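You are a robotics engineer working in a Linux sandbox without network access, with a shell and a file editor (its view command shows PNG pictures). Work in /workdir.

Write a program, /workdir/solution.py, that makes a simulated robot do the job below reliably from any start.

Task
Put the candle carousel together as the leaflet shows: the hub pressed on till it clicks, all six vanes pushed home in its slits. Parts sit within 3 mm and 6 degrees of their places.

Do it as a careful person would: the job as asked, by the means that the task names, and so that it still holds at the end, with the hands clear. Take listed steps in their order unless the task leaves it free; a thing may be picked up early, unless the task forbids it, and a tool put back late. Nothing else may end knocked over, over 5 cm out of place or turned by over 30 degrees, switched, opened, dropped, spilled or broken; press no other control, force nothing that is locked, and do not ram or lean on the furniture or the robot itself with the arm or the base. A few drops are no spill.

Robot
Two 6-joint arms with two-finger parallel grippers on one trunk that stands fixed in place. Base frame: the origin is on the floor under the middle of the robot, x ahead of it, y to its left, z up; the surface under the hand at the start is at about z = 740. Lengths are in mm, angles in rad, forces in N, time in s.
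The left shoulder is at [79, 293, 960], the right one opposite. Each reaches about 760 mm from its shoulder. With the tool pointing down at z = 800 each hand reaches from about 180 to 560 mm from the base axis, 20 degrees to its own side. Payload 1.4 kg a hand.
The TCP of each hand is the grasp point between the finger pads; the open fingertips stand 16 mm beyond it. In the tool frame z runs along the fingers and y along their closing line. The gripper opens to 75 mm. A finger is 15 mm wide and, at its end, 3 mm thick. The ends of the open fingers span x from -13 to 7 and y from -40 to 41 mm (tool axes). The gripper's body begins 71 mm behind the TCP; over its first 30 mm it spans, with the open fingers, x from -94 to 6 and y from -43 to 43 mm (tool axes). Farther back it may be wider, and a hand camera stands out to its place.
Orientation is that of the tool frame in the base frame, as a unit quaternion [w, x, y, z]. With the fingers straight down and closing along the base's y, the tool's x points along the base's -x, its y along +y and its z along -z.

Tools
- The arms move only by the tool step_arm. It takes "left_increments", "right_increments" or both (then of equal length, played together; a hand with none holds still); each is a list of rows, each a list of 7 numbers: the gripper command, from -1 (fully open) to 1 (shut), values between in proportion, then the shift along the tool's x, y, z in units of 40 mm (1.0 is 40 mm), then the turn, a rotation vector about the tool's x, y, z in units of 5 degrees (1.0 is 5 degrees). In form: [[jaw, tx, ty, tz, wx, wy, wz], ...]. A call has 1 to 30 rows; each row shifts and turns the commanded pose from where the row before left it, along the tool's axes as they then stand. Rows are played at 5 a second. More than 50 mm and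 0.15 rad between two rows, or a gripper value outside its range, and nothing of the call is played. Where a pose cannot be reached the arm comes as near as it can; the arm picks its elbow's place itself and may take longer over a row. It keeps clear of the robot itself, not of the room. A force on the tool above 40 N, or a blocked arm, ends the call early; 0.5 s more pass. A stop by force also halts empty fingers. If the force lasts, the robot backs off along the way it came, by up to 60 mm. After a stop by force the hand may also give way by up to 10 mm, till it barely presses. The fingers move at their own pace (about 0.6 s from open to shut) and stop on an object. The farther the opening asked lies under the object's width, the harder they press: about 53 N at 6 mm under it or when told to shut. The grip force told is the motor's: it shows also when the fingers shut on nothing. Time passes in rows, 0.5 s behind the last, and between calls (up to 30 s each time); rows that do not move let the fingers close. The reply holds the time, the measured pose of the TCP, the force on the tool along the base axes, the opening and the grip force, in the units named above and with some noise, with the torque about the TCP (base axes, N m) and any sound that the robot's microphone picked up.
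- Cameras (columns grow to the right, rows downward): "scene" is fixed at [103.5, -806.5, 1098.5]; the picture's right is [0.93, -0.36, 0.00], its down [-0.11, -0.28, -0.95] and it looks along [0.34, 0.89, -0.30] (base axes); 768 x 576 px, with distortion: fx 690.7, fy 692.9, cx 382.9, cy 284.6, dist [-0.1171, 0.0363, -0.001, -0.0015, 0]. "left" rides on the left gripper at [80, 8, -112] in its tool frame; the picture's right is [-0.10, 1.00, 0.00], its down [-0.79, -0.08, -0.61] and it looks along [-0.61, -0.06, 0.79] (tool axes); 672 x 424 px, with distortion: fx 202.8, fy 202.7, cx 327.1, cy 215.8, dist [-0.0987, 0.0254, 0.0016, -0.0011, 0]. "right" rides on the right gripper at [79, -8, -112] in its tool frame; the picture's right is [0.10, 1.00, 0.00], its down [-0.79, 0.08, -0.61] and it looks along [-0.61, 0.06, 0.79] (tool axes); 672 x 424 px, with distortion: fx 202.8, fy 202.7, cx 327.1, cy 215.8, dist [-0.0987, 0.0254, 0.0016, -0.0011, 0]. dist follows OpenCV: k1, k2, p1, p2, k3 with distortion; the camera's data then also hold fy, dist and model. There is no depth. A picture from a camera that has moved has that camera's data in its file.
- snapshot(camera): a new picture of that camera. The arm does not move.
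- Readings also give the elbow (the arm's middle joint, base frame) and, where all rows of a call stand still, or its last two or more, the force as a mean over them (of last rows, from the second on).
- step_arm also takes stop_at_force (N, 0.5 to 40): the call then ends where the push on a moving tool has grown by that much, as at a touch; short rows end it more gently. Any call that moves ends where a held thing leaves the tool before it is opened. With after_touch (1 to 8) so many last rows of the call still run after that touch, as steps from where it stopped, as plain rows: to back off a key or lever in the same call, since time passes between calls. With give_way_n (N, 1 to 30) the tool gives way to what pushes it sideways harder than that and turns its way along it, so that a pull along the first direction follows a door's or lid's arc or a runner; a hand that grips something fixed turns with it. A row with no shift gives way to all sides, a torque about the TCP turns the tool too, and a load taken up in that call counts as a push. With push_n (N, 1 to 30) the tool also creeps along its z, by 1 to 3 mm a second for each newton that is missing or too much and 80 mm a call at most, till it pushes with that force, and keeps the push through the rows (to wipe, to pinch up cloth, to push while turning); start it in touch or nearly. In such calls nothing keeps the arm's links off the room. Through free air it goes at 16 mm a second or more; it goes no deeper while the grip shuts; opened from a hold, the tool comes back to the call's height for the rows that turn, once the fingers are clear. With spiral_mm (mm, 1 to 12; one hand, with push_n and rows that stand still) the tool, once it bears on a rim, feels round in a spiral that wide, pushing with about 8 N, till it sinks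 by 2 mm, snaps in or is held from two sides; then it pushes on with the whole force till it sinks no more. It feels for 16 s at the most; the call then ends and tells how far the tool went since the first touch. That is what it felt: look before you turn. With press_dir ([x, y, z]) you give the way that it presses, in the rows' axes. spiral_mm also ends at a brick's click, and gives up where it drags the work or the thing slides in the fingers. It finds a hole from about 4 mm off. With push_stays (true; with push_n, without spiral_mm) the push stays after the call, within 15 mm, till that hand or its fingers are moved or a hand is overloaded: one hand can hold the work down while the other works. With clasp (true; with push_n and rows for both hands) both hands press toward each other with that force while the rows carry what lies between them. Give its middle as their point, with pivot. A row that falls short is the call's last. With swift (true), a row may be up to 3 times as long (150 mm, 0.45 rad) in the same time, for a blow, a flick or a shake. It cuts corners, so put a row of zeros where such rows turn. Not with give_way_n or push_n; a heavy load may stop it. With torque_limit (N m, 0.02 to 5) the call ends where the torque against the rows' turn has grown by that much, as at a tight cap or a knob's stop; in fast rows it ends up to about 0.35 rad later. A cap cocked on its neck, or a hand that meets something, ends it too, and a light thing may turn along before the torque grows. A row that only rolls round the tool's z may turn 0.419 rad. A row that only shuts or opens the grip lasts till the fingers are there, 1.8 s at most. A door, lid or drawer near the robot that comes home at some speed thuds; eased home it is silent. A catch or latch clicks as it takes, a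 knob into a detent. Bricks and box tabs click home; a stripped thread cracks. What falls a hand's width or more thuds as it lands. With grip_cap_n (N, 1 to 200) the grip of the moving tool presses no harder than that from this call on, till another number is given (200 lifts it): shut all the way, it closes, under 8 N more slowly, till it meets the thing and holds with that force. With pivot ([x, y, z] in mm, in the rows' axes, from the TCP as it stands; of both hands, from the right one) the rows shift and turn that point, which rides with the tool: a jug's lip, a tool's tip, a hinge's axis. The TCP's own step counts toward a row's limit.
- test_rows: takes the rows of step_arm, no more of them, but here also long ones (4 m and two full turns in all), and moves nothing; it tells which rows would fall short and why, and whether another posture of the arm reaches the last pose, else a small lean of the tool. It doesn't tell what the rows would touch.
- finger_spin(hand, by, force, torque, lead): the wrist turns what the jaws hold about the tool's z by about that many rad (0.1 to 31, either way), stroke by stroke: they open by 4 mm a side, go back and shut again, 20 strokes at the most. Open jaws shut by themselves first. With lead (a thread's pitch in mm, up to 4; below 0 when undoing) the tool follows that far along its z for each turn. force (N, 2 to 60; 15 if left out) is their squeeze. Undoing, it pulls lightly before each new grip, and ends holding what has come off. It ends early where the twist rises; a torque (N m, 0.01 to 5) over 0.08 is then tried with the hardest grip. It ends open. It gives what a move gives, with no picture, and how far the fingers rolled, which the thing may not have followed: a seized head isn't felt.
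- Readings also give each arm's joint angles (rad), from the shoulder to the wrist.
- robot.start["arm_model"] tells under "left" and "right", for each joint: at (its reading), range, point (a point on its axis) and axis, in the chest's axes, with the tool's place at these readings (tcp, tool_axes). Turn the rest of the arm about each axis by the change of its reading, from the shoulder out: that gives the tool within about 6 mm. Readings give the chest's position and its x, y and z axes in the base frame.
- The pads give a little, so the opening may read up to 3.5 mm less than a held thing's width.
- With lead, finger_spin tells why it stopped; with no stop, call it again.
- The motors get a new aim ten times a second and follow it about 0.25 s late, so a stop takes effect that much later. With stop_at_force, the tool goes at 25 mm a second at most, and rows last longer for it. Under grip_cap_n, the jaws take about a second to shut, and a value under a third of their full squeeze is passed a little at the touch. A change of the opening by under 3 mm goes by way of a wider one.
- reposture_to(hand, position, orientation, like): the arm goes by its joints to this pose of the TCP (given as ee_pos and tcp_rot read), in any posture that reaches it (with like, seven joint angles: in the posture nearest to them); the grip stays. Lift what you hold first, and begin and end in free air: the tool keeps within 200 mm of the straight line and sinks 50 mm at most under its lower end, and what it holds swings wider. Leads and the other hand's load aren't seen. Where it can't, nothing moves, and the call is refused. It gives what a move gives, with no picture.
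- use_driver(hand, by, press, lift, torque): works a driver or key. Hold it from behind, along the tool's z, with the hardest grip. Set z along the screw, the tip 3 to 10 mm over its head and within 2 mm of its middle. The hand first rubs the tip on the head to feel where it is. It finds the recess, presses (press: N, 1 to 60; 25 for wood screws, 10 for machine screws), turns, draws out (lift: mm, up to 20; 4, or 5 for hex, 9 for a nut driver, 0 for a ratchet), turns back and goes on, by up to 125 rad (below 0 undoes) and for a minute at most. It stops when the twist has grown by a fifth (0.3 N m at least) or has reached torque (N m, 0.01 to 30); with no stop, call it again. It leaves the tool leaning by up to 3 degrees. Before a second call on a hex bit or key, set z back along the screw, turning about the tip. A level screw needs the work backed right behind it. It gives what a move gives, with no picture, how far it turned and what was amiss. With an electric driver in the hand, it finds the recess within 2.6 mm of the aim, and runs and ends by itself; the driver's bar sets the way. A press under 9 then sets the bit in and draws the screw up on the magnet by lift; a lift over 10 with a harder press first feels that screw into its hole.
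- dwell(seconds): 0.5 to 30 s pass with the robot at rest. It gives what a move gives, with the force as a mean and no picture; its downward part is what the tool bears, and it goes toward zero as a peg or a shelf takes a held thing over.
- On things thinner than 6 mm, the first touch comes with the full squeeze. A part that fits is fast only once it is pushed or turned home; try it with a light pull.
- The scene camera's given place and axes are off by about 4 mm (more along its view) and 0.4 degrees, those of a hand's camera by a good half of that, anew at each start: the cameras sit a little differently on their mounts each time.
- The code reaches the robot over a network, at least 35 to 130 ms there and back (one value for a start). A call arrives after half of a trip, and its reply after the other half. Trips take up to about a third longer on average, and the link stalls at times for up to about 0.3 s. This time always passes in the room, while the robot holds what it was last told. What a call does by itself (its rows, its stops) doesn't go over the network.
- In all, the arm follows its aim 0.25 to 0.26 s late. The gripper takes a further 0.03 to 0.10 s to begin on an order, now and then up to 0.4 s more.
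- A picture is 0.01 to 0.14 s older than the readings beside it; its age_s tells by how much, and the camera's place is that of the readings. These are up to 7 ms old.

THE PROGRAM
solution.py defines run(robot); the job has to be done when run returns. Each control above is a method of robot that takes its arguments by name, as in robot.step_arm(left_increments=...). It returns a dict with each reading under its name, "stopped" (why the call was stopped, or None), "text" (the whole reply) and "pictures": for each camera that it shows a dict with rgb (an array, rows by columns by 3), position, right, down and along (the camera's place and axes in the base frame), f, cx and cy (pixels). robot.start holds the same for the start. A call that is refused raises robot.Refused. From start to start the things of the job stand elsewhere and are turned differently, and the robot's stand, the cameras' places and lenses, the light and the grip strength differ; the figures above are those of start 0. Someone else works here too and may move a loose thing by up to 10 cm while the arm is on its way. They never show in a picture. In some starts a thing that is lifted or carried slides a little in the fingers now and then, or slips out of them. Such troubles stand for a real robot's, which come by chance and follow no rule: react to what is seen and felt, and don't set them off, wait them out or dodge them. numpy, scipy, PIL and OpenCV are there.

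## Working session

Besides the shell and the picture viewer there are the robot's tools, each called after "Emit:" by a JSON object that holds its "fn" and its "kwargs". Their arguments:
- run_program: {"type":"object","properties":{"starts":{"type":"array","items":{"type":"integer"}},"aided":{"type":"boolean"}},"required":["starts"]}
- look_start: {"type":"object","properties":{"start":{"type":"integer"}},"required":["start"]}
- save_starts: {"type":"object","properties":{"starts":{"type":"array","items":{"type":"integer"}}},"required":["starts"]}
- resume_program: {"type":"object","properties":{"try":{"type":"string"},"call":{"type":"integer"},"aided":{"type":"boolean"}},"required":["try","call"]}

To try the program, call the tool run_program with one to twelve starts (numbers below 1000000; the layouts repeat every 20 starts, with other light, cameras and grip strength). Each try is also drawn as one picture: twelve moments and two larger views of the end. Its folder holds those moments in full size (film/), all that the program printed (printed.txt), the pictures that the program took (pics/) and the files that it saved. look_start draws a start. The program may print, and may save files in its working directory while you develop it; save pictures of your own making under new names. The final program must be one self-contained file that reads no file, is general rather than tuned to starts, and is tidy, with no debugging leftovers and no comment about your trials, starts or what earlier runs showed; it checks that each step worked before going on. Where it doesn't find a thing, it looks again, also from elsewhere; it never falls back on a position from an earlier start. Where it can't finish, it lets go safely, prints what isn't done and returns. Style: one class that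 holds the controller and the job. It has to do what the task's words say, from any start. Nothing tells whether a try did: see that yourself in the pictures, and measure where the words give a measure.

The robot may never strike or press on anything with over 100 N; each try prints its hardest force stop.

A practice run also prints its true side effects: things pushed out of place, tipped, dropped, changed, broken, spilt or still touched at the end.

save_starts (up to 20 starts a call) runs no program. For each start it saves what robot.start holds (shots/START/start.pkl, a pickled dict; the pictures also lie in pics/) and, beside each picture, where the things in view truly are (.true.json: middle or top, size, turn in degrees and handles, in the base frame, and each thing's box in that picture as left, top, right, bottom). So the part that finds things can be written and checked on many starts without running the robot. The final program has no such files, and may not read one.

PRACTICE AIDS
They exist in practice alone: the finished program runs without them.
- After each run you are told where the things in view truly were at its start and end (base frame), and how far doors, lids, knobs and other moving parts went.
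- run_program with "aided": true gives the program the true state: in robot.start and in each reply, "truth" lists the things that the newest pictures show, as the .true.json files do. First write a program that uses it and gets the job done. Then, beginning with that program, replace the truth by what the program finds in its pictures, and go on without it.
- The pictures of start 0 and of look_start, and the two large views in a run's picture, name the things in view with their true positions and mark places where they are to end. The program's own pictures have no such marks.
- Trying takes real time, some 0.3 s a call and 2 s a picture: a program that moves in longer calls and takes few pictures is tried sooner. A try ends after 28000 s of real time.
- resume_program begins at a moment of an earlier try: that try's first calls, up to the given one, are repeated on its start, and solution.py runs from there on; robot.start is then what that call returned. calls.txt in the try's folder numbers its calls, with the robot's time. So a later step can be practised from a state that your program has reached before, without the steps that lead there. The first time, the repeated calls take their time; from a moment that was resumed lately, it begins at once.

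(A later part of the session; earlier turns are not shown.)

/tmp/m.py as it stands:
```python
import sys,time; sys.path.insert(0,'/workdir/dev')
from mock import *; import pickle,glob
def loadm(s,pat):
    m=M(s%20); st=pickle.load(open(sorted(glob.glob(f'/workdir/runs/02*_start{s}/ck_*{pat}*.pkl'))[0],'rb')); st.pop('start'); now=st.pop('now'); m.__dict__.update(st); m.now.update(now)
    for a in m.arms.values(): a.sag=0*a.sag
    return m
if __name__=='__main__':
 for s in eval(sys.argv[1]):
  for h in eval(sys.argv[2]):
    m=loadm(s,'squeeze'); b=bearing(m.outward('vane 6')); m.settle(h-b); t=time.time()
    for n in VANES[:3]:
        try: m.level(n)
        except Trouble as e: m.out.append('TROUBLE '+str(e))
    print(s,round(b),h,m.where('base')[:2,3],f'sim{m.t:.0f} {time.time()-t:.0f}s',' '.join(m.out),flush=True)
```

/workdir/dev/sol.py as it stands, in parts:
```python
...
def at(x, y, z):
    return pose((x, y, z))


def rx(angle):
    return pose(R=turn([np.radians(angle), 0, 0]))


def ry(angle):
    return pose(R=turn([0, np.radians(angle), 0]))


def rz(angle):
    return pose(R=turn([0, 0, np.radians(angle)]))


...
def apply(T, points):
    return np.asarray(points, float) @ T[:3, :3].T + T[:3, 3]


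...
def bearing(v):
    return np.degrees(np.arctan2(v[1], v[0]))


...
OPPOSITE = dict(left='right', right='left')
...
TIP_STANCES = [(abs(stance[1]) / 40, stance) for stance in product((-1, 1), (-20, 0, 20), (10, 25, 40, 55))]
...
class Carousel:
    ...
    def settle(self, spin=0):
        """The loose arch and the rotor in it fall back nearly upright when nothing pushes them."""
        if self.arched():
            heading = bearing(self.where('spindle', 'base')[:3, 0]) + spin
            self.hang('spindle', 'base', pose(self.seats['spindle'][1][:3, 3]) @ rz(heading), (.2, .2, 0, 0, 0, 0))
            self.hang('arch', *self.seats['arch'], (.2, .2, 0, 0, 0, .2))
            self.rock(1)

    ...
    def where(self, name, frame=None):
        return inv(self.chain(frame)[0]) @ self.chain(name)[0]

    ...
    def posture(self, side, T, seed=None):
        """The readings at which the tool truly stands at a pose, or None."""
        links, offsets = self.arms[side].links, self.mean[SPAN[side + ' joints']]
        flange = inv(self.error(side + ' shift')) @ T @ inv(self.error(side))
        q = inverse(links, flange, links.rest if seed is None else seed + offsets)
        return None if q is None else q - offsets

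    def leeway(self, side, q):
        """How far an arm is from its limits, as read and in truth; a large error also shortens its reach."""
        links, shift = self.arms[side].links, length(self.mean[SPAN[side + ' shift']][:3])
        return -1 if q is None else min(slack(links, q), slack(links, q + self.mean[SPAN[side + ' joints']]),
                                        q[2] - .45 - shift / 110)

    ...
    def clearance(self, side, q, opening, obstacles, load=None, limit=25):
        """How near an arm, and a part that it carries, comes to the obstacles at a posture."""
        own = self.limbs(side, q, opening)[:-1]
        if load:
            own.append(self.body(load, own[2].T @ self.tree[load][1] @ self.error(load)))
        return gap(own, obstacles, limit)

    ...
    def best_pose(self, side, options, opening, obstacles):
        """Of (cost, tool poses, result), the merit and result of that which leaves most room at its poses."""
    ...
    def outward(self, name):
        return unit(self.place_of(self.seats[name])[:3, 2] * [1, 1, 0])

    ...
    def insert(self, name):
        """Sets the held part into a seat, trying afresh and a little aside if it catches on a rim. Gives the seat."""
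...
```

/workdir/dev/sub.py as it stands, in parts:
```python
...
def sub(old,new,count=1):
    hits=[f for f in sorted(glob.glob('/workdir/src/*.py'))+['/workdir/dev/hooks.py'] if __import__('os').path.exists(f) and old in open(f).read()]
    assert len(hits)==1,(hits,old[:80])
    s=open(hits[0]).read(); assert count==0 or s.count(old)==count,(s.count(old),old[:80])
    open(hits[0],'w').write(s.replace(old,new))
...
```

```bash
cd /workdir; for s in 160 161 162 163 164 165 166 167 168 169; do echo "== $s"; awk '/===== place finial/{p=1} p&&/push|watch|entered|released|DONE/{print} /DONE finial/{exit}' runs/022_start$s/log.txt | cut -c1-150; done
```

```text
== 160
[707 t982]   push 8.4/0.6 6.1/0.9 3.6/0.3 1.2/0.3 -0.4/0.8 
[709 t982]   watch finial [ 0.2  0.1  0.1  0.4 -0.3 -0.2] hub [0.1 0.1] 
[709 t982]   entered hub[413  25 923]-141/0 +1/27/53 +2/26/53 -1/28/54 -3/29/54 +0/27/54 -2/29/53
[712 t985]   push -0.2/0.4 -0.8/0.9@2 0.1/0.8 
[712 t985]   pushed hub[413  25 923]-141/0 +0/28/53 +1/27/53 -2/29/54 -3/29/54 -1/27/53 -2/29/53
[717 t993]   released hub[413  25 923]-141/0 +0/29/53 +1/28/53 -3/29/53 -3/29/53 -1/29/54 -3/30/53
[719 t993]   DONE finial [-0.   0.   0.3  0.   0.2  0.1] ar[414 26 824]84/0 fi[413 25 946]-94/0 hu[413 25 923]-141/0
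== 161
[834 t1086]   push 8.2/1.3 6.5/0.3 4.8/0.3 3.4/0.5 1.7/0.7 0.7/1.5 0.4/2.0 0.4/0.5@2 -0.3/0.4@4 1.7/1.0 
[836 t1086]   watch finial [ 0.1  0.3  0.9  0.3 -0.3  0.3] hub [ 1.1 -0.4] 
[836 t1086]   entered hub[466  33 923]-86/0 +0/27/53 +0/27/53 -2/29/54 +0/28/53 -2/29/53 +1/26/53
[840 t1090]   push -0.0/1.3 -0.2/1.9 -0.6/1.4@2 2.3/1.8 
[840 t1090]   pushed hub[466  32 923]-86/0 -1/28/53 -1/28/53 -2/29/54 -1/28/53 -3/29/53 +0/27/53
[845 t1098]   released hub[466  32 923]-86/0 -1/29/53 -1/29/54 -3/29/54 -1/29/53 -3/29/53 +0/28/53
[847 t1098]   DONE finial [ 0.   0.   0.1 -0.1 -0.  -0.1] ar[466 33 824]-108/0 fi[466 32 946]-71/0 hu[466 32 923]-86/0
== 162
[698 t999]   push 7.3/0.9 4.1/0.9 1.7/0.9 0.4/0.8 0.5/0.8 -0.1/1.1@2 1.2/1.0 
[700 t999]   watch finial [ 0.1 -0.   0.8  0.8  0.3  0.4] hub [ 0.6 -0.7] 
[700 t999]   entered hub[430  68 923]155/0 -1/28/53 +2/25/53 +2/25/53 -1/28/53 -1/29/53 +2/25/53
[704 t1004]   push 0.4/1.1 -0.0/1.0@2 -0.6/0.2@4 0.9/1.1 
[704 t1004]   pushed hub[430  68 923]155/0 -2/29/54 +1/26/52 +1/26/53 -2/29/54 -2/29/53 +1/26/53
[706 t1008]   released hub[430  67 923]155/0 -2/30/54 +1/28/54 +1/27/53 -3/30/53 -3/29/53 +1/27/53
[708 t1008]   DONE finial [-0.1  0.   0.  -0.3 -0.4 -0.3] ar[429 68 824]-79/0 fi[430 67 946]-115/0 hu[430 67 923]155/0
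== 163
[691 t941]   push 8.4/0.7 6.4/0.7 4.6/0.7 3.1/0.4 1.8/0.6 0.2/0.6 0.0/1.9 -0.5/1.1@2 0.4/1.5 
[693 t941]   watch finial [-0.1  0.2  0.   0.2 -0.8  0.3] hub [-0.4 -1.6] 
[693 t941]   entered hub[450  48 923]-143/0 +2/25/53 +0/28/53 -2/30/54 -2/30/53 +1/27/52 -2/29/53
[696 t945]   push -0.5/2.4 -0.9/0.6@2 0.3/1.0 
[696 t945]   pushed hub[449  48 923]-143/0 +1/27/53 -1/29/53 -2/29/53 -2/29/53 +0/28/53 -2/29/53
[698 t948]   released hub[449  48 923]-143/0 +1/28/53 -1/30/53 -2/30/54 -2/30/52 +0/29/52 -2/29/53
[700 t948]   DONE finial [-0.1 -0.1  0.1  0.3 -0.5 -0. ] ar[449 48 824]-81/0 fi[449 48 946]-54/0 hu[449 48 923]-143/0
== 164
[675 t968]   push 6.6/0.1 2.4/0.5 0.2/1.8 -0.1/2.0 0.2/1.9 
[677 t968]   watch finial [ 0.   0.1  0.1  1.5 -0.1  0.1] hub [-0.6  1.4] 
[677 t968]   entered hub[443  81 923]156/0 -2/29/53 +0/27/54 +1/27/53 +0/28/53 -2/30/52 +1/27/52
[681 t973]   push 0.1/2.1 -0.3/2.0@2 -0.5/2.0@4 0.2/2.9 
[681 t973]   pushed hub[444  80 923]156/1 -2/28/53 -1/28/53 +0/28/53 -2/30/53 -2/30/53 +0/28/53
[686 t980]   released hub[441  80 923]156/0 -2/30/53 -2/30/53 +0/29/53 -2/30/53 -2/29/53 +0/29/53
[688 t980]   DONE finial [-0.   0.1  0.2 -0.1 -0.3 -0.1] ar[442 80 824]90/0 fi[441 80 946]-114/0 hu[441 80 923]156/0
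== 165
[767 t1098]   push 8.0/0.9 6.9/1.2 5.3/0.8 3.3/0.7 0.9/0.5 -0.1/1.4 
[769 t1098]   watch finial [-0.1  0.4 -0.1  0.9 -0.4  0.1] hub [-1.   1.3] 
[769 t1098]   entered hub[400  72 923]-149/1 +1/26/52 +2/26/53 +0/28/53 -2/30/53 +0/27/53 -2/29/53
[772 t1102]   push -0.2/1.1 -0.7/1.8@2 -0.0/2.2 
[772 t1102]   pushed hub[400  72 923]-149/1 +0/27/53 +1/27/54 -1/29/53 -3/30/53 -1/28/53 -3/29/53
[774 t1106]   released hub[399  73 923]-149/0 +0/28/53 +1/28/53 -1/30/53 -3/30/53 -1/29/53 -3/30/53
[776 t1106]   DONE finial [ 0.   0.1  0.2  0.  -0.  -0.1] ar[398 73 824]51/0 fi[399 73 946]-106/0 hu[399 73 923]-149/0
== 166
[747 t981]   push 6.4/0.4 4.1/0.6 1.6/0.4 0.3/0.7 0.2/0.6 -0.2/0.5@2 1.6/1.2 
[749 t981]   watch finial [ 0.4  0.2  1.5  0.5 -0.6  0.3] hub [-0.4 -0.2] 
[749 t981]   entered hub[427  52 923]-145/0 +2/26/53 +1/27/53 -1/28/52 -2/29/53 +1/26/52 +0/27/53
[754 t987]   push 0.2/1.1 -0.0/1.1 -0.2/1.4@2 -0.4/1.0@4 0.5/0.8 
[754 t987]   pushed hub[427  52 923]-145/0 +0/27/54 +0/28/53 -2/30/53 -2/29/53 +0/27/53 -2/29/53
[759 t994]   released hub[427  52 923]-145/0 +0/28/54 +0/29/53 -2/30/53 -2/30/53 +0/29/53 -2/29/54
[761 t994]   DONE finial [-0.  -0.   0.1  0.1  0.1 -0.1] ar[426 52 824]-85/0 fi[427 52 946]-100/0 hu[427 52 923]-145/0
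== 167
[733 t965]   push 9.7/1.1 7.1/1.2@2 5.2/2.0@2 1.2/3.0@2 0.7/0.7 -0.2/1.5@2 0.4/2.6 
[735 t965]   watch finial [ 0.4  0.   0.   1.  -0.9  0. ] hub [-0.3 -2.1] 
[735 t965]   entered hub[447  56 923]-146/1 +2/25/53 +1/27/53 +0/29/52 -2/30/53 +0/26/53 -2/29/54
[739 t969]   push -0.2/3.2 -0.4/1.7@2 -0.9/1.7@4 1.0/2.6 
[739 t969]   pushed hub[446  57 923]-146/0 +0/26/53 +0/28/54 -1/29/54 -2/30/53 -1/27/53 -2/29/53
[741 t973]   released hub[445  57 923]-146/0 +1/28/53 +0/29/54 -1/30/53 -3/30/53 -1/29/53 -3/30/53
[743 t973]   DONE finial [-0.1 -0.1  0.2  0.6 -0.7  0.1] ar[445 57 824]-100/0 fi[445 57 946]-86/0 hu[445 57 923]-146/0
== 168
[695 t932]   push 5.9/1.0 3.2/0.9 1.3/0.8 -0.1/0.8 
[697 t932]   watch finial [ 0.3  0.1  0.5 -0.3 -0.2  0.3] hub [ 0.  -0.2] 
[697 t932]   entered hub[402  20 923]-87/0 +2/27/53 +1/27/54 -2/29/53 +1/27/53 +0/28/53 +2/26/53
[701 t937]   push -0.4/0.6 -0.4/0.7 -0.8/0.7@2 0.6/1.9 
[701 t937]   pushed hub[404  19 923]-86/1 +0/28/53 -1/29/54 -3/30/53 -1/27/53 -2/27/53 +0/26/53
[703 t940]   released hub[402  20 923]-86/0 +0/28/53 -1/29/53 -3/29/53 -1/29/53 -2/30/53 +0/28/53
[705 t940]   DONE finial [ 0.  0.  0. -0.  0.  0.] ar[402 20 824]-102/0 fi[402 20 946]-87/0 hu[402 20 923]-86/0
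== 169
[1251 t1517]   push 10.7/0.3 8.8/0.3 7.7/0.4 5.7/0.4 3.5/1.0 0.8/0.8 0.1/0.5 0.1/0.5 -0.3/0.4@2 0.3/1.0 
[1253 t1517]   watch finial [ 0.2  0.3  0.   0.6 -0.6  0.3] hub [-0.3  1.2] 
[1253 t1517]   entered hub[393  33 923]-84/0 +1/27/53 -1/29/53 -2/30/53 +0/27/53 -1/28/53 +2/25/53
[1257 t1522]   push -0.1/1.2 -0.4/1.3@2 -0.6/0.9@4 0.5/1.0 
[1257 t1522]   pushed hub[393  34 923]-84/0 +0/27/53 -2/30/53 -2/30/53 -1/29/52 -2/29/53 +1/26/54
[1259 t1526]   released hub[391  34 923]-84/0 +0/28/53 -3/30/53 -3/30/53 -2/30/53 -3/30/53 +1/28/52
[1261 t1526]   DONE finial [ 0.1  0.1  0.1 -0.4  0.1  0.1] ar[392 34 824]-100/0 fi[391 34 946]-86/0 hu[391 34 923]-84/0
```

```bash
cd /workdir; python3 - <<'E'
import sys; sys.path.insert(0,'dev')
print(open('dev/sub.py').read())
E
cat /tmp/m4.py; grep -h "stances" runs/022_start16*/log.txt | grep -v "^$" | awk '{ $1="";$2=""; print }' | grep ", [0-9-]*, [0-9-]*, [0-9-]*))" | head -40; sed -n '/^def robot_shapes/,/^def room_shapes/p' src/1_geometry.py
```

```text
import glob
def sub(old,new,count=1):
    hits=[f for f in sorted(glob.glob('/workdir/src/*.py'))+['/workdir/dev/hooks.py'] if __import__('os').path.exists(f) and old in open(f).read()]
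    assert len(hits)==1,(hits,old[:80])
    s=open(hits[0]).read(); assert count==0 or s.count(old)==count,(s.count(old),old[:80])
    open(hits[0],'w').write(s.replace(old,new))
def method(name,text):
    """replace a whole method (or top-level def) by new text"""
    import re
    for f in sorted(glob.glob('/workdir/src/*.py')):
        s=open(f).read(); m=re.search(r'^( *)def '+name+r'\(',s,re.M)
        if m:
            ind=len(m.group(1)); e=re.compile(r'^ {0,%d}[^ \n)]'%ind,re.M).search(s,s.index('\n',m.start()))
            end=e.start() if e else len(s)
            open(f,'w').write(s[:m.start()]+(text.strip('\n')+('\n\n' if ind else '\n\n\n') if text.strip() else '')+s[end:]); return
    raise KeyError(name)

import sys; sys.path.insert(0,'/workdir/dev')
from mock import *; import sol
exec(open('/workdir/dev/x4.py').read())
for i in eval(sys.argv[1]):
    m=M(i); m.t0=time.time()-2000; m.say=lambda *a:0; m.vanes=lambda:0; t=time.time(); script(m); o=' '.join(m.out); print(i,f'{time.time()-t:.0f}s',o[o.index('|[('):][:420],flush=True)
  stances [('r', '5', -31, (1, 45, 15, 0)), ('l', '2', 149, (-1, 45, 15, 30))] 1s
  stances [('r', '6', -87, (1, 45, 15, 0)), ('l', '3', 93, (-1, 45, 15, 60))] 1s
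  stances [('l', '4', 36, (-1, 55, 90, 45)), ('r', '1', -144, (-1, 45, 15, 30))] 1s
  stances [('r', '6', -82, (1, 45, 15, 0)), ('l', '3', 98, (-1, 45, 15, 45))] 1s
  stances [('r', '5', -17, (1, 45, 15, 0)), ('l', '2', 163, (-1, 45, 15, 30))] 2s
  stances [('l', '4', 47, (-1, 55, 65, 60)), ('r', '1', -133, (-1, 45, 15, 30))] 1s
  stances [('r', '6', -70, (1, 45, 15, 0)), ('l', '3', 110, (-1, 45, 15, 30))] 1s
  stances [('r', '5', -4, (1, 45, 15, -15)), ('l', '2', 176, (-1, 45, 15, 30))] 1s
  stances [('l', '4', 61, (-1, 55, 65, 45)), ('r', '1', -119, (-1, 45, 15, 30))] 1s
  stances [('r', '6', -55, (1, 45, 15, 0)), ('l', '3', 125, (-1, 45, 15, 30))] 2s
  stances [('l', '4', 69, (-1, 50, 40, 60)), ('r', '1', -111, (-1, 45, 15, 30))] 1s
  stances [('l', '5', 12, (-1, 60, 110, 45)), ('r', '2', -168, (-1, 45, 15, 45))] 1s
  stances [('r', '5', -33, (1, 45, 15, 0)), ('l', '2', 147, (-1, 45, 15, 30))] 1s
  stances [('r', '6', -89, (1, 45, 15, 0)), ('l', '3', 91, (-1, 50, 40, 45))] 1s
  stances [('l', '4', 33, (-1, 55, 90, 60)), ('r', '1', -147, (-1, 45, 15, 30))] 1s
  stances [('r', '6', -86, (1, 45, 15, 0)), ('l', '3', 94, (-1, 45, 15, 60))] 1s
  stances [('r', '5', -21, (1, 50, 40, -30)), ('l', '2', 159, (-1, 45, 15, 30))] 1s
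  stances [('l', '4', 42, (-1, 55, 90, 45)), ('r', '1', -138, (-1, 45, 15, 30))] 1s
  stances [('r', '6', -76, (1, 45, 15, 0)), ('l', '3', 104, (-1, 45, 15, 45))] 1s
  stances [('r', '5', -12, (1, 45, 15, -15)), ('l', '2', 168, (-1, 45, 15, 30))] 1s
  stances [('l', '4', 52, (-1, 55, 65, 60)), ('r', '1', -128, (-1, 45, 15, 30))] 1s
  stances [('r', '6', -65, (1, 45, 15, 0)), ('l', '3', 115, (-1, 45, 15, 45))] 1s
  stances [('r', '5', -1, (1, 55, 65, -60)), ('l', '2', 179, (-1, 45, 15, 30))] 1s
  stances [('l', '4', 62, (-1, 55, 65, 60)), ('r', '1', -118, (-1, 45, 15, 30))] 1s
  stances [('r', '5', -33, (1, 45, 15, 0)), ('l', '2', 147, (-1, 45, 15, 30))] 1s
  stances [('r', '6', -90, (1, 45, 15, 15)), ('l', '3', 90, (-1, 50, 40, 45))] 1s
  stances [('l', '4', 33, (-1, 55, 90, 60)), ('r', '1', -147, (-1, 45, 15, 30))] 2s
  stances [('r', '6', -86, (1, 45, 15, 0)), ('l', '3', 94, (-1, 45, 15, 60))] 1s
  stances [('r', '5', -22, (1, 50, 40, -30)), ('l', '2', 158, (-1, 45, 15, 30))] 1s
  stances [('l', '4', 39, (-1, 55, 90, 45)), ('r', '1', -141, (-1, 45, 15, 30))] 1s
  stances [('r', '6', -79, (1, 45, 15, 0)), ('l', '3', 101, (-1, 45, 15, 60))] 1s
  stances [('r', '5', -13, (1, 45, 15, -15)), ('l', '2', 167, (-1, 45, 15, 30))] 1s
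  stances [('l', '4', 51, (-1, 55, 65, 60)), ('r', '1', -129, (-1, 45, 15, 30))] 1s
  stances [('r', '6', -67, (1, 45, 15, 0)), ('l', '3', 113, (-1, 45, 15, 30))] 1s
  stances [('r', '5', -3, (1, 55, 65, -60)), ('l', '2', 177, (-1, 45, 15, 30))] 1s
  stances [('l', '4', 60, (-1, 55, 65, 45)), ('r', '1', -120, (-1, 45, 15, 30))] 1s
  stances [('r', '5', -32, (1, 45, 15, 0)), ('l', '2', 148, (-1, 45, 15, 30))] 1s
  stances [('r', '6', -88, (1, 45, 15, 0)), ('l', '3', 92, (-1, 50, 40, 45))] 1s
  stances [('l', '4', 35, (-1, 55, 90, 60)), ('r', '1', -145, (-1, 45, 15, 30))] 1s
  stances [('r', '6', -83, (1, 45, 15, 0)), ('l', '3', 97, (-1, 45, 15, 60))] 1s
def robot_shapes():
    """Fingers and palm in the tool's frame, the limbs along z from their upper joint."""
    tip = [(6.3, 15.8, 0, 3), (-6.1, 15.8, 0, 3)]
    middle = [(5, -5.2, 0, 6.7), (-24.9, -5.2, .6, 6.7)]
    root = [(6.8, -55.8, 3.2, 25.4), (-48.8, -31.5, 2.4, 12), (-48.8, -55.8, 4.2, 20)]
    finger = [np.array([[x, y, z] for x, z, *ys in rows for y in ys]) for rows in (tip + middle, middle + root)]
    finger += [np.array([[x, y, z] for y in (6, 14) for x, z in [(-48, -32), (-94, -56), (-94, -62), (-48, -62)]]),
               box(-48, 7, 0, 24, -68, -56)]
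    palm = [box(-94, 7, -43, 43, -90, -66), lathe([(30, -200), (30, -90)], 12) + [-44, 0, 0],
            box(-96, -70, -20, 20, -200, -90)]
    pieces = dict(finger=finger, thumb=[points * [1, -1, 1] for points in finger], palm=palm,
                  lens=[box(-20, 75, -12, 12, -126, -114), box(72, 101, -20, 20, -135, -105)],
                  wrist=[lathe([(42, -35), (42, 100)], 8)], forearm=[lathe([(40, -35), (36, 270)], 8)],
                  upper=[lathe([(45, -40), (45, 300)], 8)])
    return {kind: [(points, HAND) for points in group] for kind, group in pieces.items()}


def room_shapes():
```

```bash
cd /workdir; cat > /tmp/n1.py <<'E'
import sys; sys.path.insert(0,'/tmp')
from m import *
for s in (160,161,164,168):
  m=loadm(s,'squeeze'); print(s,m.where('base')[:2,3]); 
  if s==160: print(np.array(m.arms['right'].links.limits)*57.3)
  for h in (10,25,40,55):
    m.settle(h-bearing(m.outward('vane 6'))); name='vane 6'; side='right'; res=[]
    obstacles=m.obstacles(side,'left','left arm',name)
    p=apply(m.where(name),m.forms['vane'].skin); R0=rz(h+15)@rx(45); p=p[np.argmin(p@R0[:3,1])]
    for tilt,slant,lean in product((35,45),(-45,-30,-15,0,15,40),range(-75,30,15)):
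        T=at(*p)@rz(h+slant)@rx(tilt)@ry(180+lean)@at(3 if slant>0 else -5.7,37.5,-6)
        q=m.posture(side,T); lw=m.leeway(side,q)
        if lw>.04: res.append((round(min(lw,.25)/.25+(m.clearance(side,q,75,obstacles,limit=16)-16)/8,1),round(lw,2),round(m.clearance(side,q,75,obstacles,limit=16)),tilt,slant,lean))
    print(' ',h,str(sorted(res)[::-1][:7]).replace('np.float64','').replace(' ',''))
E
OMP_NUM_THREADS=1 python3 /tmp/n1.py
```

```text
160 [413.  28.]
[[-148.  173.]
 [ -88.  118.]
 [   2.  175.]
 [ -88.   88.]
 [   2.  178.]
 [-118.  118.]]
  10 [((1.0),(0.45),16,35,-45,0),((1.0),(0.38),16,45,0,-15),((0.8),(0.69),14,35,-45,-15),((0.7),(0.6),13,35,-30,-15),((0.7),(0.43),14,35,-15,-15),((0.6),(0.63),13,45,40,-45),((0.5),(0.66),12,35,15,-30)]
  25 [((0.8),(0.53),14,35,-45,-15),((0.7),(0.35),13,35,-30,-15),((0.5),(0.32),12,35,15,-30),((0.5),(0.22),13,45,40,-45),((0.2),(0.8),10,35,-45,-30),((0.2),(0.53),10,35,0,-30),((0.1),(0.79),9,35,-30,-30)]
  40 [((0.8),(0.32),14,35,-45,-15),((0.2),(0.75),10,35,-45,-30),((0.1),(0.67),9,35,-30,-30),((0.0),(0.51),8,35,-15,-30),((-0.1),(0.18),10,35,0,-30),((-0.4),(1.03),5,35,-30,-45),((-0.5),(0.97),4,45,-45,-30)]
  55 [((0.2),(0.69),10,35,-45,-30),((0.1),(0.54),9,35,-30,-30),((0.0),(0.25),8,35,-15,-30),((-0.4),(0.99),5,35,-30,-45),((-0.5),(0.87),4,45,-45,-30),((-0.5),(0.39),4,45,-45,-15),((-0.8),(0.88),1,35,-15,-45)]
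161 [467.  34.]
  10 [((0.9),(0.23),16,35,-45,-15),((0.8),(0.34),14,45,40,-45),((0.5),(0.34),12,35,0,-30),((0.4),(0.53),11,35,-30,-30),((0.3),(0.49),11,35,-15,-30),((0.3),(0.42),10,35,40,-45),((0.2),(0.29),10,45,15,-30)]
  25 [((0.4),(0.41),11,35,-30,-30),((0.3),(0.25),11,35,-15,-30),((0.1),(0.44),9,35,-45,-30),((-0.2),(0.47),7,45,-45,-15),((-0.3),(0.78),5,35,-30,-45),((-0.3),(0.77),6,45,-45,-30),((-0.6),(0.78),3,35,-15,-45)]
  40 [((0.2),(0.21),11,35,-30,-30),((0.1),(0.37),9,35,-45,-30),((-0.3),(0.76),5,35,-30,-45),((-0.3),(0.67),6,45,-45,-30),((-0.6),(0.68),3,35,-15,-45),((-0.6),(0.5),3,35,0,-45),((-0.7),(0.49),3,45,-30,-30)]
  55 [((0.1),(0.26),9,35,-45,-30),((-0.3),(0.71),5,35,-30,-45),((-0.3),(0.53),6,45,-45,-30),((-0.6),(0.54),3,35,-15,-45),((-0.8),(0.8),1,45,-30,-45),((-0.9),(0.19),3,45,-30,-30),((-0.9),(0.17),3,35,0,-45)]
164 [441.  86.]
  10 [((0.2),(0.19),11,35,-30,-30),((-0.0),(0.17),10,35,-15,-30),((-0.2),(0.54),6,45,-45,-30),((-0.2),(0.41),7,45,-45,-15),((-0.2),(0.3),6,45,0,-30),((-0.2),(0.26),6,45,-30,-15),((-0.2),(0.16),9,35,40,-45)]
  25 [((-0.2),(0.48),6,45,-45,-30),((-0.3),(0.47),6,35,-30,-45),((-0.6),(0.5),4,35,-15,-45),((-0.6),(0.43),3,35,0,-45),((-0.6),(0.15),7,45,-45,-15),((-0.7),(0.41),3,45,-30,-30),((-0.9),(0.7),1,45,-30,-45)]
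  40 [((-0.2),(0.37),6,45,-45,-30),((-0.3),(0.45),6,35,-30,-45),((-0.6),(0.39),4,35,-15,-45),((-0.8),(0.19),3,35,0,-45),((-0.9),(0.63),1,45,-30,-45),((-1.0),(0.24),0,45,0,-45),((-1.0),(0.17),3,45,-30,-30)]
  55 [((-0.3),(0.4),6,35,-30,-45),((-0.4),(0.2),6,45,-45,-30),((-0.7),(0.22),4,35,-15,-45),((-0.9),(0.53),1,45,-30,-45),((-1.1),(0.29),-1,45,-15,-45),((-1.2),(0.59),-1,35,0,-60),((-1.2),(0.44),-2,35,-45,-45)]
168 [406.  28.]
  10 [((1.0),(0.73),16,35,-45,-15),((1.0),(0.7),16,35,-30,-15),((1.0),(0.58),16,35,-45,0),((1.0),(0.56),16,35,-15,-15),((1.0),(0.54),16,45,0,-15),((1.0),(0.33),16,35,0,-15),((1.0),(0.33),16,35,-30,0)]
  25 [((1.0),(0.64),16,35,-45,-15),((1.0),(0.5),16,35,-30,-15),((1.0),(0.27),16,35,-45,0),((1.0),(0.26),16,35,-15,-15),((0.7),(0.64),13,35,0,-30),((0.7),(0.48),13,35,15,-30),((0.6),(0.86),13,35,-30,-30)]
  40 [((1.0),(0.48),16,35,-45,-15),((1.0),(0.25),16,35,-30,-15),((0.7),(0.39),13,35,0,-30),((0.6),(0.77),13,35,-30,-30),((0.5),(0.63),12,35,-15,-30),((0.2),(0.27),9,45,-45,0),((0.1),(0.83),8,35,-45,-30)]
  55 [((1.0),(0.29),16,35,-45,-15),((0.6),(0.66),13,35,-30,-30),((0.5),(0.44),12,35,-15,-30),((0.1),(0.78),8,35,-45,-30),((0.0),(0.55),8,45,-45,-15),((-0.4),(1.05),4,35,-30,-45),((-0.4),(0.95),5,45,-45,-30)]
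```

```bash
cd /workdir; cat > /tmp/n2.py <<'E'
import sys; sys.path.insert(0,'/tmp')
from m import *
ST=[(0,(sign,tilt,slant,lean)) for sign in (-1,1) for lean in range(-60,76,15) for tilt,slant in ((45,15),(50,40),(35,15),(45,0))]
for s in eval(sys.argv[1]):
  try: m=loadm(s,'squeeze')
  except Exception: continue
  out=f"{s} {m.where('base')[:2,3]} "
  for side,hs,f,S,op in (('right',(-10,0,10,20,30),m.at_edge,ST,75),('left',(50,60,70,80),m.at_edge,ST,75),('right',(-20,-10,0,10),m.at_tip,TIP_STANCES,0),('left',(-10,0,10,20),m.at_tip,TIP_STANCES,0)):
    out+=' | '+side[0]
    for h in hs:
        m.settle(h-bearing(m.outward('vane 6'))); name='vane 6'
        ob=m.obstacles(side,OPPOSITE[side],OPPOSITE[side]+' arm',name)
        merit,st=m.best_pose(side,[(c,[f(name,st,o) for o in (-6,18)],st) for c,st in S],op,ob)
        out+=f' {h}:'+(f'{merit:.1f}'+(f'({st[1]},{st[2]})' if op else '') if st else '--')
  print(out,flush=True)
E
export OMP_NUM_THREADS=1; python3 /tmp/n2.py 'range(150,160)' > /tmp/o1 & python3 /tmp/n2.py 'range(160,170)' > /tmp/o2; wait; cat /tmp/o1 /tmp/o2; python3 dev/fl2.py | head -40
```

```text
150 [463.  41.]  | r -10:0.9(50,40) 0:0.8(50,40) 10:0.8(50,40) 20:-0.8(35,15) 30:-0.8(35,15) | l 50:-- 60:0.2(50,40) 70:0.6(50,40) 80:0.9(50,40) | r -20:0.8 -10:0.4 0:-- 10:-- | l -10:-- 0:-- 10:0.4 20:0.4
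151 [385.  48.]  | r -10:0.9(35,15) 0:0.9(35,15) 10:0.9(45,15) 20:0.8(50,40) 30:0.6(35,15) | l 50:-- 60:0.3(50,40) 70:0.9(50,40) 80:0.9(50,40) | r -20:0.9 -10:0.9 0:0.4 10:0.4 | l -10:0.4 0:0.7 10:0.9 20:0.9
152 [437.  71.]  | r -10:0.9(45,15) 0:0.8(50,40) 10:0.8(50,40) 20:-0.4(45,15) 30:-- | l 50:-- 60:-- 70:0.5(50,40) 80:0.9(50,40) | r -20:0.9 -10:0.4 0:0.4 10:-- | l -10:0.4 0:0.4 10:0.9 20:0.9
153 [436.  11.]  | r -10:0.9(35,15) 0:0.8(45,15) 10:0.8(50,40) 20:0.5(35,15) 30:-- | l 50:-- 60:0.3(50,40) 70:0.9(50,40) 80:0.9(50,40) | r -20:0.9 -10:0.4 0:0.4 10:-- | l -10:0.3 0:0.4 10:0.9 20:0.9
154 [432.  53.]  | r -10:0.9(50,40) 0:0.9(50,40) 10:0.9(50,40) 20:0.3(50,40) 30:-0.8(35,15) | l 50:-- 60:-- 70:0.5(50,40) 80:0.9(50,40) | r -20:0.9 -10:0.4 0:0.4 10:-- | l -10:-- 0:0.4 10:0.4 20:0.9
155 [431.  40.]  | r -10:0.9(35,15) 0:0.9(45,15) 10:0.9(50,40) 20:0.9(50,40) 30:-0.8(35,15) | l 50:-- 60:0.4(50,40) 70:0.9(50,40) 80:0.9(50,40) | r -20:0.9 -10:0.8 0:0.4 10:-0.4 | l -10:0.4 0:0.4 10:0.9 20:0.9
156 [393.  62.]  | r -10:0.9(35,15) 0:0.9(35,15) 10:0.8(50,40) 20:0.8(50,40) 30:0.6(35,15) | l 50:-- 60:0.4(50,40) 70:0.9(50,40) 80:0.9(50,40) | r -20:0.9 -10:0.9 0:0.4 10:0.4 | l -10:0.4 0:0.9 10:0.9 20:0.9
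157 [434.   7.]  | r -10:0.9(35,15) 0:0.9(45,15) 10:0.7(50,40) 20:0.7(50,40) 30:0.0(35,15) | l 50:-- 60:0.3(50,40) 70:0.9(50,40) 80:0.9(50,40) | r -20:0.9 -10:0.9 0:0.4 10:0.0 | l -10:0.2 0:0.4 10:0.9 20:0.9
158 [470.  57.]  | r -10:0.8(50,40) 0:0.8(50,40) 10:-0.9(35,15) 20:-0.9(35,15) 30:-- | l 50:-- 60:-- 70:0.5(50,40) 80:0.9(50,40) | r -20:0.4 -10:-- 0:-- 10:-- | l -10:-- 0:0.4 10:0.4 20:0.9
159 [443.  29.]  | r -10:0.9(35,15) 0:0.8(50,40) 10:0.8(50,40) 20:0.5(35,15) 30:-- | l 50:-- 60:0.4(50,40) 70:0.7(50,40) 80:0.9(50,40) | r -20:0.9 -10:0.4 0:0.4 10:-- | l -10:-- 0:-- 10:0.4 20:0.4
160 [413.  28.]  | r -10:0.9(35,15) 0:0.9(45,15) 10:0.8(50,40) 20:0.8(50,40) 30:0.2(35,15) | l 50:-- 60:0.4(50,40) 70:0.9(50,40) 80:0.9(50,40) | r -20:0.9 -10:0.9 0:0.4 10:0.2 | l -10:0.4 0:0.4 10:0.9 20:0.9
161 [467.  34.]  | r -10:0.9(50,40) 0:0.8(50,40) 10:0.8(50,40) 20:-0.6(35,15) 30:-0.6(35,15) | l 50:-- 60:0.4(50,40) 70:0.6(50,40) 80:0.9(50,40) | r -20:0.9 -10:0.4 0:-- 10:-- | l -10:-- 0:-0.0 10:0.4 20:0.9
162 [432.  55.]  | r -10:0.9(50,40) 0:0.8(35,15) 10:0.6(50,40) 20:-0.4(35,15) 30:-0.4(35,15) | l 50:-- 60:0.2(50,40) 70:0.6(50,40) 80:0.9(50,40) | r -20:0.9 -10:0.4 0:-0.4 10:-- | l -10:0.4 0:0.4 10:0.9 20:0.9
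163 [448.  45.]  | r -10:0.9(50,40) 0:0.7(50,40) 10:0.7(50,40) 20:-0.6(35,15) 30:-0.6(35,15) | l 50:-- 60:0.4(50,40) 70:0.7(50,40) 80:0.9(50,40) | r -20:0.9 -10:0.4 0:-- 10:-- | l -10:-- 0:0.4 10:0.4 20:0.9
164 [441.  86.]  | r -10:0.7(35,15) 0:0.7(50,40) 10:0.0(50,40) 20:-0.6(35,15) 30:-0.8(35,15) | l 50:-- 60:-- 70:0.4(50,40) 80:0.9(50,40) | r -20:0.5 -10:0.4 0:-- 10:-- | l -10:-- 0:0.4 10:0.4 20:0.9
165 [400.  79.]  | r -10:0.9(35,15) 0:0.9(45,15) 10:0.8(35,15) 20:0.8(35,15) 30:-0.5(35,15) | l 50:-- 60:0.0(50,40) 70:0.6(50,40) 80:0.9(50,40) | r -20:0.9 -10:0.9 0:0.4 10:0.4 | l -10:0.4 0:0.7 10:0.9 20:0.9
166 [427.  57.]  | r -10:0.9(50,40) 0:0.8(50,40) 10:0.8(50,40) 20:-0.7(35,15) 30:-0.7(35,15) | l 50:-- 60:0.3(50,40) 70:0.7(50,40) 80:0.9(50,40) | r -20:0.9 -10:0.4 0:-0.3 10:-- | l -10:0.4 0:0.4 10:0.9 20:0.9
167 [446.  61.]  | r -10:0.9(50,40) 0:0.8(50,40) 10:0.8(50,40) 20:-0.5(35,15) 30:-0.5(35,15) | l 50:-- 60:-- 70:0.5(50,40) 80:0.9(50,40) | r -20:0.9 -10:0.4 0:0.4 10:-- | l -10:-- 0:0.4 10:0.4 20:0.9
168 [406.  28.]  | r -10:0.9(35,15) 0:0.9(35,15) 10:0.8(35,15) 20:0.8(35,15) 30:0.8(35,15) | l 50:-- 60:0.4(50,40) 70:0.9(50,40) 80:0.9(50,40) | r -20:0.9 -10:0.9 0:0.4 10:0.4 | l -10:0.4 0:0.4 10:0.9 20:0.9
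169 [397.  32.]  | r -10:0.9(35,15) 0:0.9(35,15) 10:0.9(45,15) 20:0.8(50,40) 30:0.7(35,15) | l 50:-- 60:0.4(50,40) 70:0.9(50,40) 80:0.9(50,40) | r -20:0.9 -10:0.9 0:0.5 10:0.4 | l -10:0.4 0:0.9 10:0.9 20:0.9Traceback (most recent call last):
  File "/workdir/dev/fl2.py", line 4, in <module>
    for d in sorted(glob.glob('runs/'+sys.argv[1])):
                                      ~~~~~~~~^^^
IndexError: list index out of range
```

```bash
cd /workdir; python3 dev/fl2.py '022_*' | head -50; cat dev/fl.py; sed -n 1,75p src/1_geometry.py
```

```text
('r', (45, 15), -195) 1 H +4 | mean 4.0 dh 2.0 est-true vert before 1.0+-0.0 after 1.0+-0.0
('l', (45, 15), -195) 2 H +5 +6 | mean 5.5 dh 4.0 est-true vert before 1.5+-0.3 after 0.8+-0.3
('r', (45, 15), -135) 37 H +1 +3 +4 +6 +2 +5 +3 +3 +3 +2 +4 +2 +4 +3 +5 +5 +0 +2 +3 +5 +2 +3 +3 +4 +4 +2 +5 +3 +4 +4 +3 +5 +2 +4 +3 +5 +4 | mean 3.4 dh 2.2 est-true vert before 0.4+-0.6 after 0.6+-0.4
('r', (45, 15), -75) 37 H +4 +6 +5 +5 +2 +5 +5 +5 +6 +5 +5 +4 +4 +6 +4 +4 +4 +3 +5 +4 +5 +5 +5 +4 +5 +4 +5 +6 +4 +2 +6 +6 +4 +4 +5 +6 +5 | mean 4.6 dh 3.9 est-true vert before 0.9+-0.6 after 0.6+-0.5
('r', (45, 15), -15) 21 H +3 +3 +4 +3 +2 +4 +4 +4 +4 +4 +5 +4 +5 +4 +4 +5 +5 +5 +3 +3 +4 | mean 3.9 dh 4.0 est-true vert before 0.5+-0.5 after 0.5+-0.6
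('l', (60, 110), -15) 1 H -2 | mean -2.0 dh 2.0 est-true vert before 1.5+-0.0 after -0.2+-0.0
('r', (50, 40), -15) 10 H +3 +3 +4 +6 +5 +4 +4 +5 +1 +2 | mean 3.7 dh 3.3 est-true vert before 1.0+-0.6 after 1.1+-0.4
('r', (55, 65), -15) 5 H +1 +1 +2 +2 +1 | mean 1.4 dh 2.8 est-true vert before 1.1+-0.2 after 0.8+-0.3
('l', (55, 90), 45) 19 H -2 -2 -2 -1 -3 -2 -2 -3 -2 -1 -2 -2 -2 -2 -1 -3 -2 -2 -2 | mean -2.0 dh 1.6 est-true vert before 0.2+-0.3 after -0.3+-0.6
('l', (55, 65), 45) 16 H -1 +0 -2 +1 +1 -3 +0 +0 +0 +1 -1 +0 -3 +1 -3 -3 | mean -0.8 dh 2.9 est-true vert before 0.2+-0.4 after 0.3+-0.8
('l', (50, 40), 45) 2 H +6 +3 | mean 4.5 dh 2.5 est-true vert before 1.1+-0.4 after 0.7+-0.4
('l', (45, 15), 105) 27 H +2 +3 +4 +5 +4 +3 +4 +3 +4 +3 +2 +2 +5 +2 +2 +0 +1 +2 +3 +2 +1 +4 +2 +3 +2 +2 +2 | mean 2.7 dh 4.4 est-true vert before 0.8+-0.5 after 1.0+-0.4
('l', (50, 40), 105) 10 H +1 +5 +5 +3 +3 +2 +2 +4 +4 +2 | mean 3.1 dh 2.8 est-true vert before 0.1+-0.7 after 0.9+-0.6
('l', (45, 15), 165) 34 H +2 +2 +6 +1 +4 +3 +4 +3 +2 +5 +5 +3 +3 +5 +6 +0 +3 +4 +0 +2 +2 +3 +3 +2 +5 +5 +2 +2 +4 +4 +1 +3 +3 +2 | mean 3.1 dh 3.6 est-true vert before 0.5+-0.5 after 0.6+-0.5
inspect H-3: 6.0+-0.4(20;6.1) H-2: 5.9+-0.4(16;5.4) H-1: 5.7+-0.5(13;4.7) H+0: 5.1+-0.5(22;4.0) H+1: 4.4+-0.5(18;3.3) H+2: 3.6+-0.5(10;2.6) H+3: 3.2+-0.6(10;1.8) H+4: 2.2+-0.2(6;1.1) H+5: 1.6+-0.3(5;0.4)
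others H-3: 6.0+-0.5(88;6.1) H-2: 5.7+-0.3(53;5.4) H-1: 5.4+-0.6(31;4.7) H+0: 4.7+-0.6(56;4.0) H+1: 4.1+-0.6(81;3.3) H+2: 3.7+-0.5(75;2.6) H+3: 3.0+-0.7(38;1.8) H+4: 2.2+-0.5(20;1.1) H+5: 2.1+-0.0(1;0.4)
own H-3: 5.2+-0.3(7;6.1) H-2: 5.1+-0.6(15;5.4) H-1: 4.7+-0.5(5;4.7) H+0: 4.5+-0.5(9;4.0) H+1: 3.8+-0.5(14;3.3) H+2: 3.3+-0.6(36;2.6) H+3: 2.5+-0.5(37;1.8) H+4: 1.8+-0.5(47;1.1) H+5: 1.2+-0.4(39;0.4) H+6: 0.8+-0.4(13;-0.3)
l0 H-3: 6.0+-0.4(63;6.1) H-2: 5.7+-0.2(48;5.4) H-1: 5.4+-0.4(22;4.7) H+0: 5.0+-0.3(36;4.0) H+1: 4.4+-0.2(32;3.3) H+2: 3.9+-0.3(18;2.6) H+3: 3.3+-0.6(2;1.8)
import glob,re,sys,numpy as np
def V(l):
    v=re.findall(r' ([+-]\d+)/(\d+)/(\d+)',l.split('|')[0]); return np.array(v[-6:],float) if len(v)>=6 else None
def H(l): return re.search(r'hub\[.*?\](-?\d+/\d+)',l).group(1)
f=lambda v:''.join(f'{x:+.0f}' for x in v[:,0])
for d in sorted(glob.glob('runs/'+sys.argv[1])):
    cur=None; out=''; n=0
    for l in open(d+'/log.txt'):
        if '=====' in l: cur=' '.join(l.split('=====')[1].split()[:2])
        v=V(l)
        if v is None: continue
        if cur.startswith('level'):
            if '  before' in l and n%3==0: out+=f"\n  {l[l.rindex('('):].strip() if '(' in l else '':14s} {f(v)} {H(l)}"
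            if '  after' in l:
                n+=1; out+=f' > {f(v)} {H(l)}'
                if n%3==0: out+=f'  r{v[:,2].mean():.1f}'
        elif cur=='finish finial' and ('entered' in l or 'released' in l): out+=f"{chr(10)+'  finial' if 'entered' in l else ''} > {f(v)}"
    print(d[5:],out)
"""Puts the candle carousel together with two arms, guided by the hand cameras.

Every thing, hand and camera is a frame in one tree. A Kalman filter holds the frames' errors
and corrects them by laying the edges of a model of the scene on the edges in each picture.
Lengths are in mm, forces in N, joint angles in rad and all other angles in degrees.
"""
from collections import Counter
from functools import cache
from itertools import product
from types import SimpleNamespace

import cv2
import numpy as np
from scipy.spatial import ConvexHull


# Poses

def pose(p=(0, 0, 0), R=None):
    T = np.eye(4)
    T[:3, 3] = p
    if R is not None:
        T[:3, :3] = R
    return T


def turn(vector):
    return cv2.Rodrigues(np.array(vector, float))[0]


def rotvec(R):
    return cv2.Rodrigues(np.array(R))[0].ravel()


def rotation(axes):
    """The rotation nearest to three rounded axes."""
    u, _, v = np.linalg.svd(np.transpose(axes))
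    return u @ v


def at(x, y, z):
    return pose((x, y, z))


def rx(angle):
    return pose(R=turn([np.radians(angle), 0, 0]))


def ry(angle):
    return pose(R=turn([0, np.radians(angle), 0]))


def rz(angle):
    return pose(R=turn([0, 0, np.radians(angle)]))


def inv(T):
    return pose(-T[:3, :3].T @ T[:3, 3], T[:3, :3].T)


def apply(T, points):
    return np.asarray(points, float) @ T[:3, :3].T + T[:3, 3]


def length(v):
    return np.sqrt(np.square(v).sum(-1))


def cross(a, b):
    return a[..., [1, 2, 0]] * b[..., [2, 0, 1]] - a[..., [2, 0, 1]] * b[..., [1, 2, 0]]


def unit(v):
    return v / np.maximum(length(v), 1e-9)[..., None]
```

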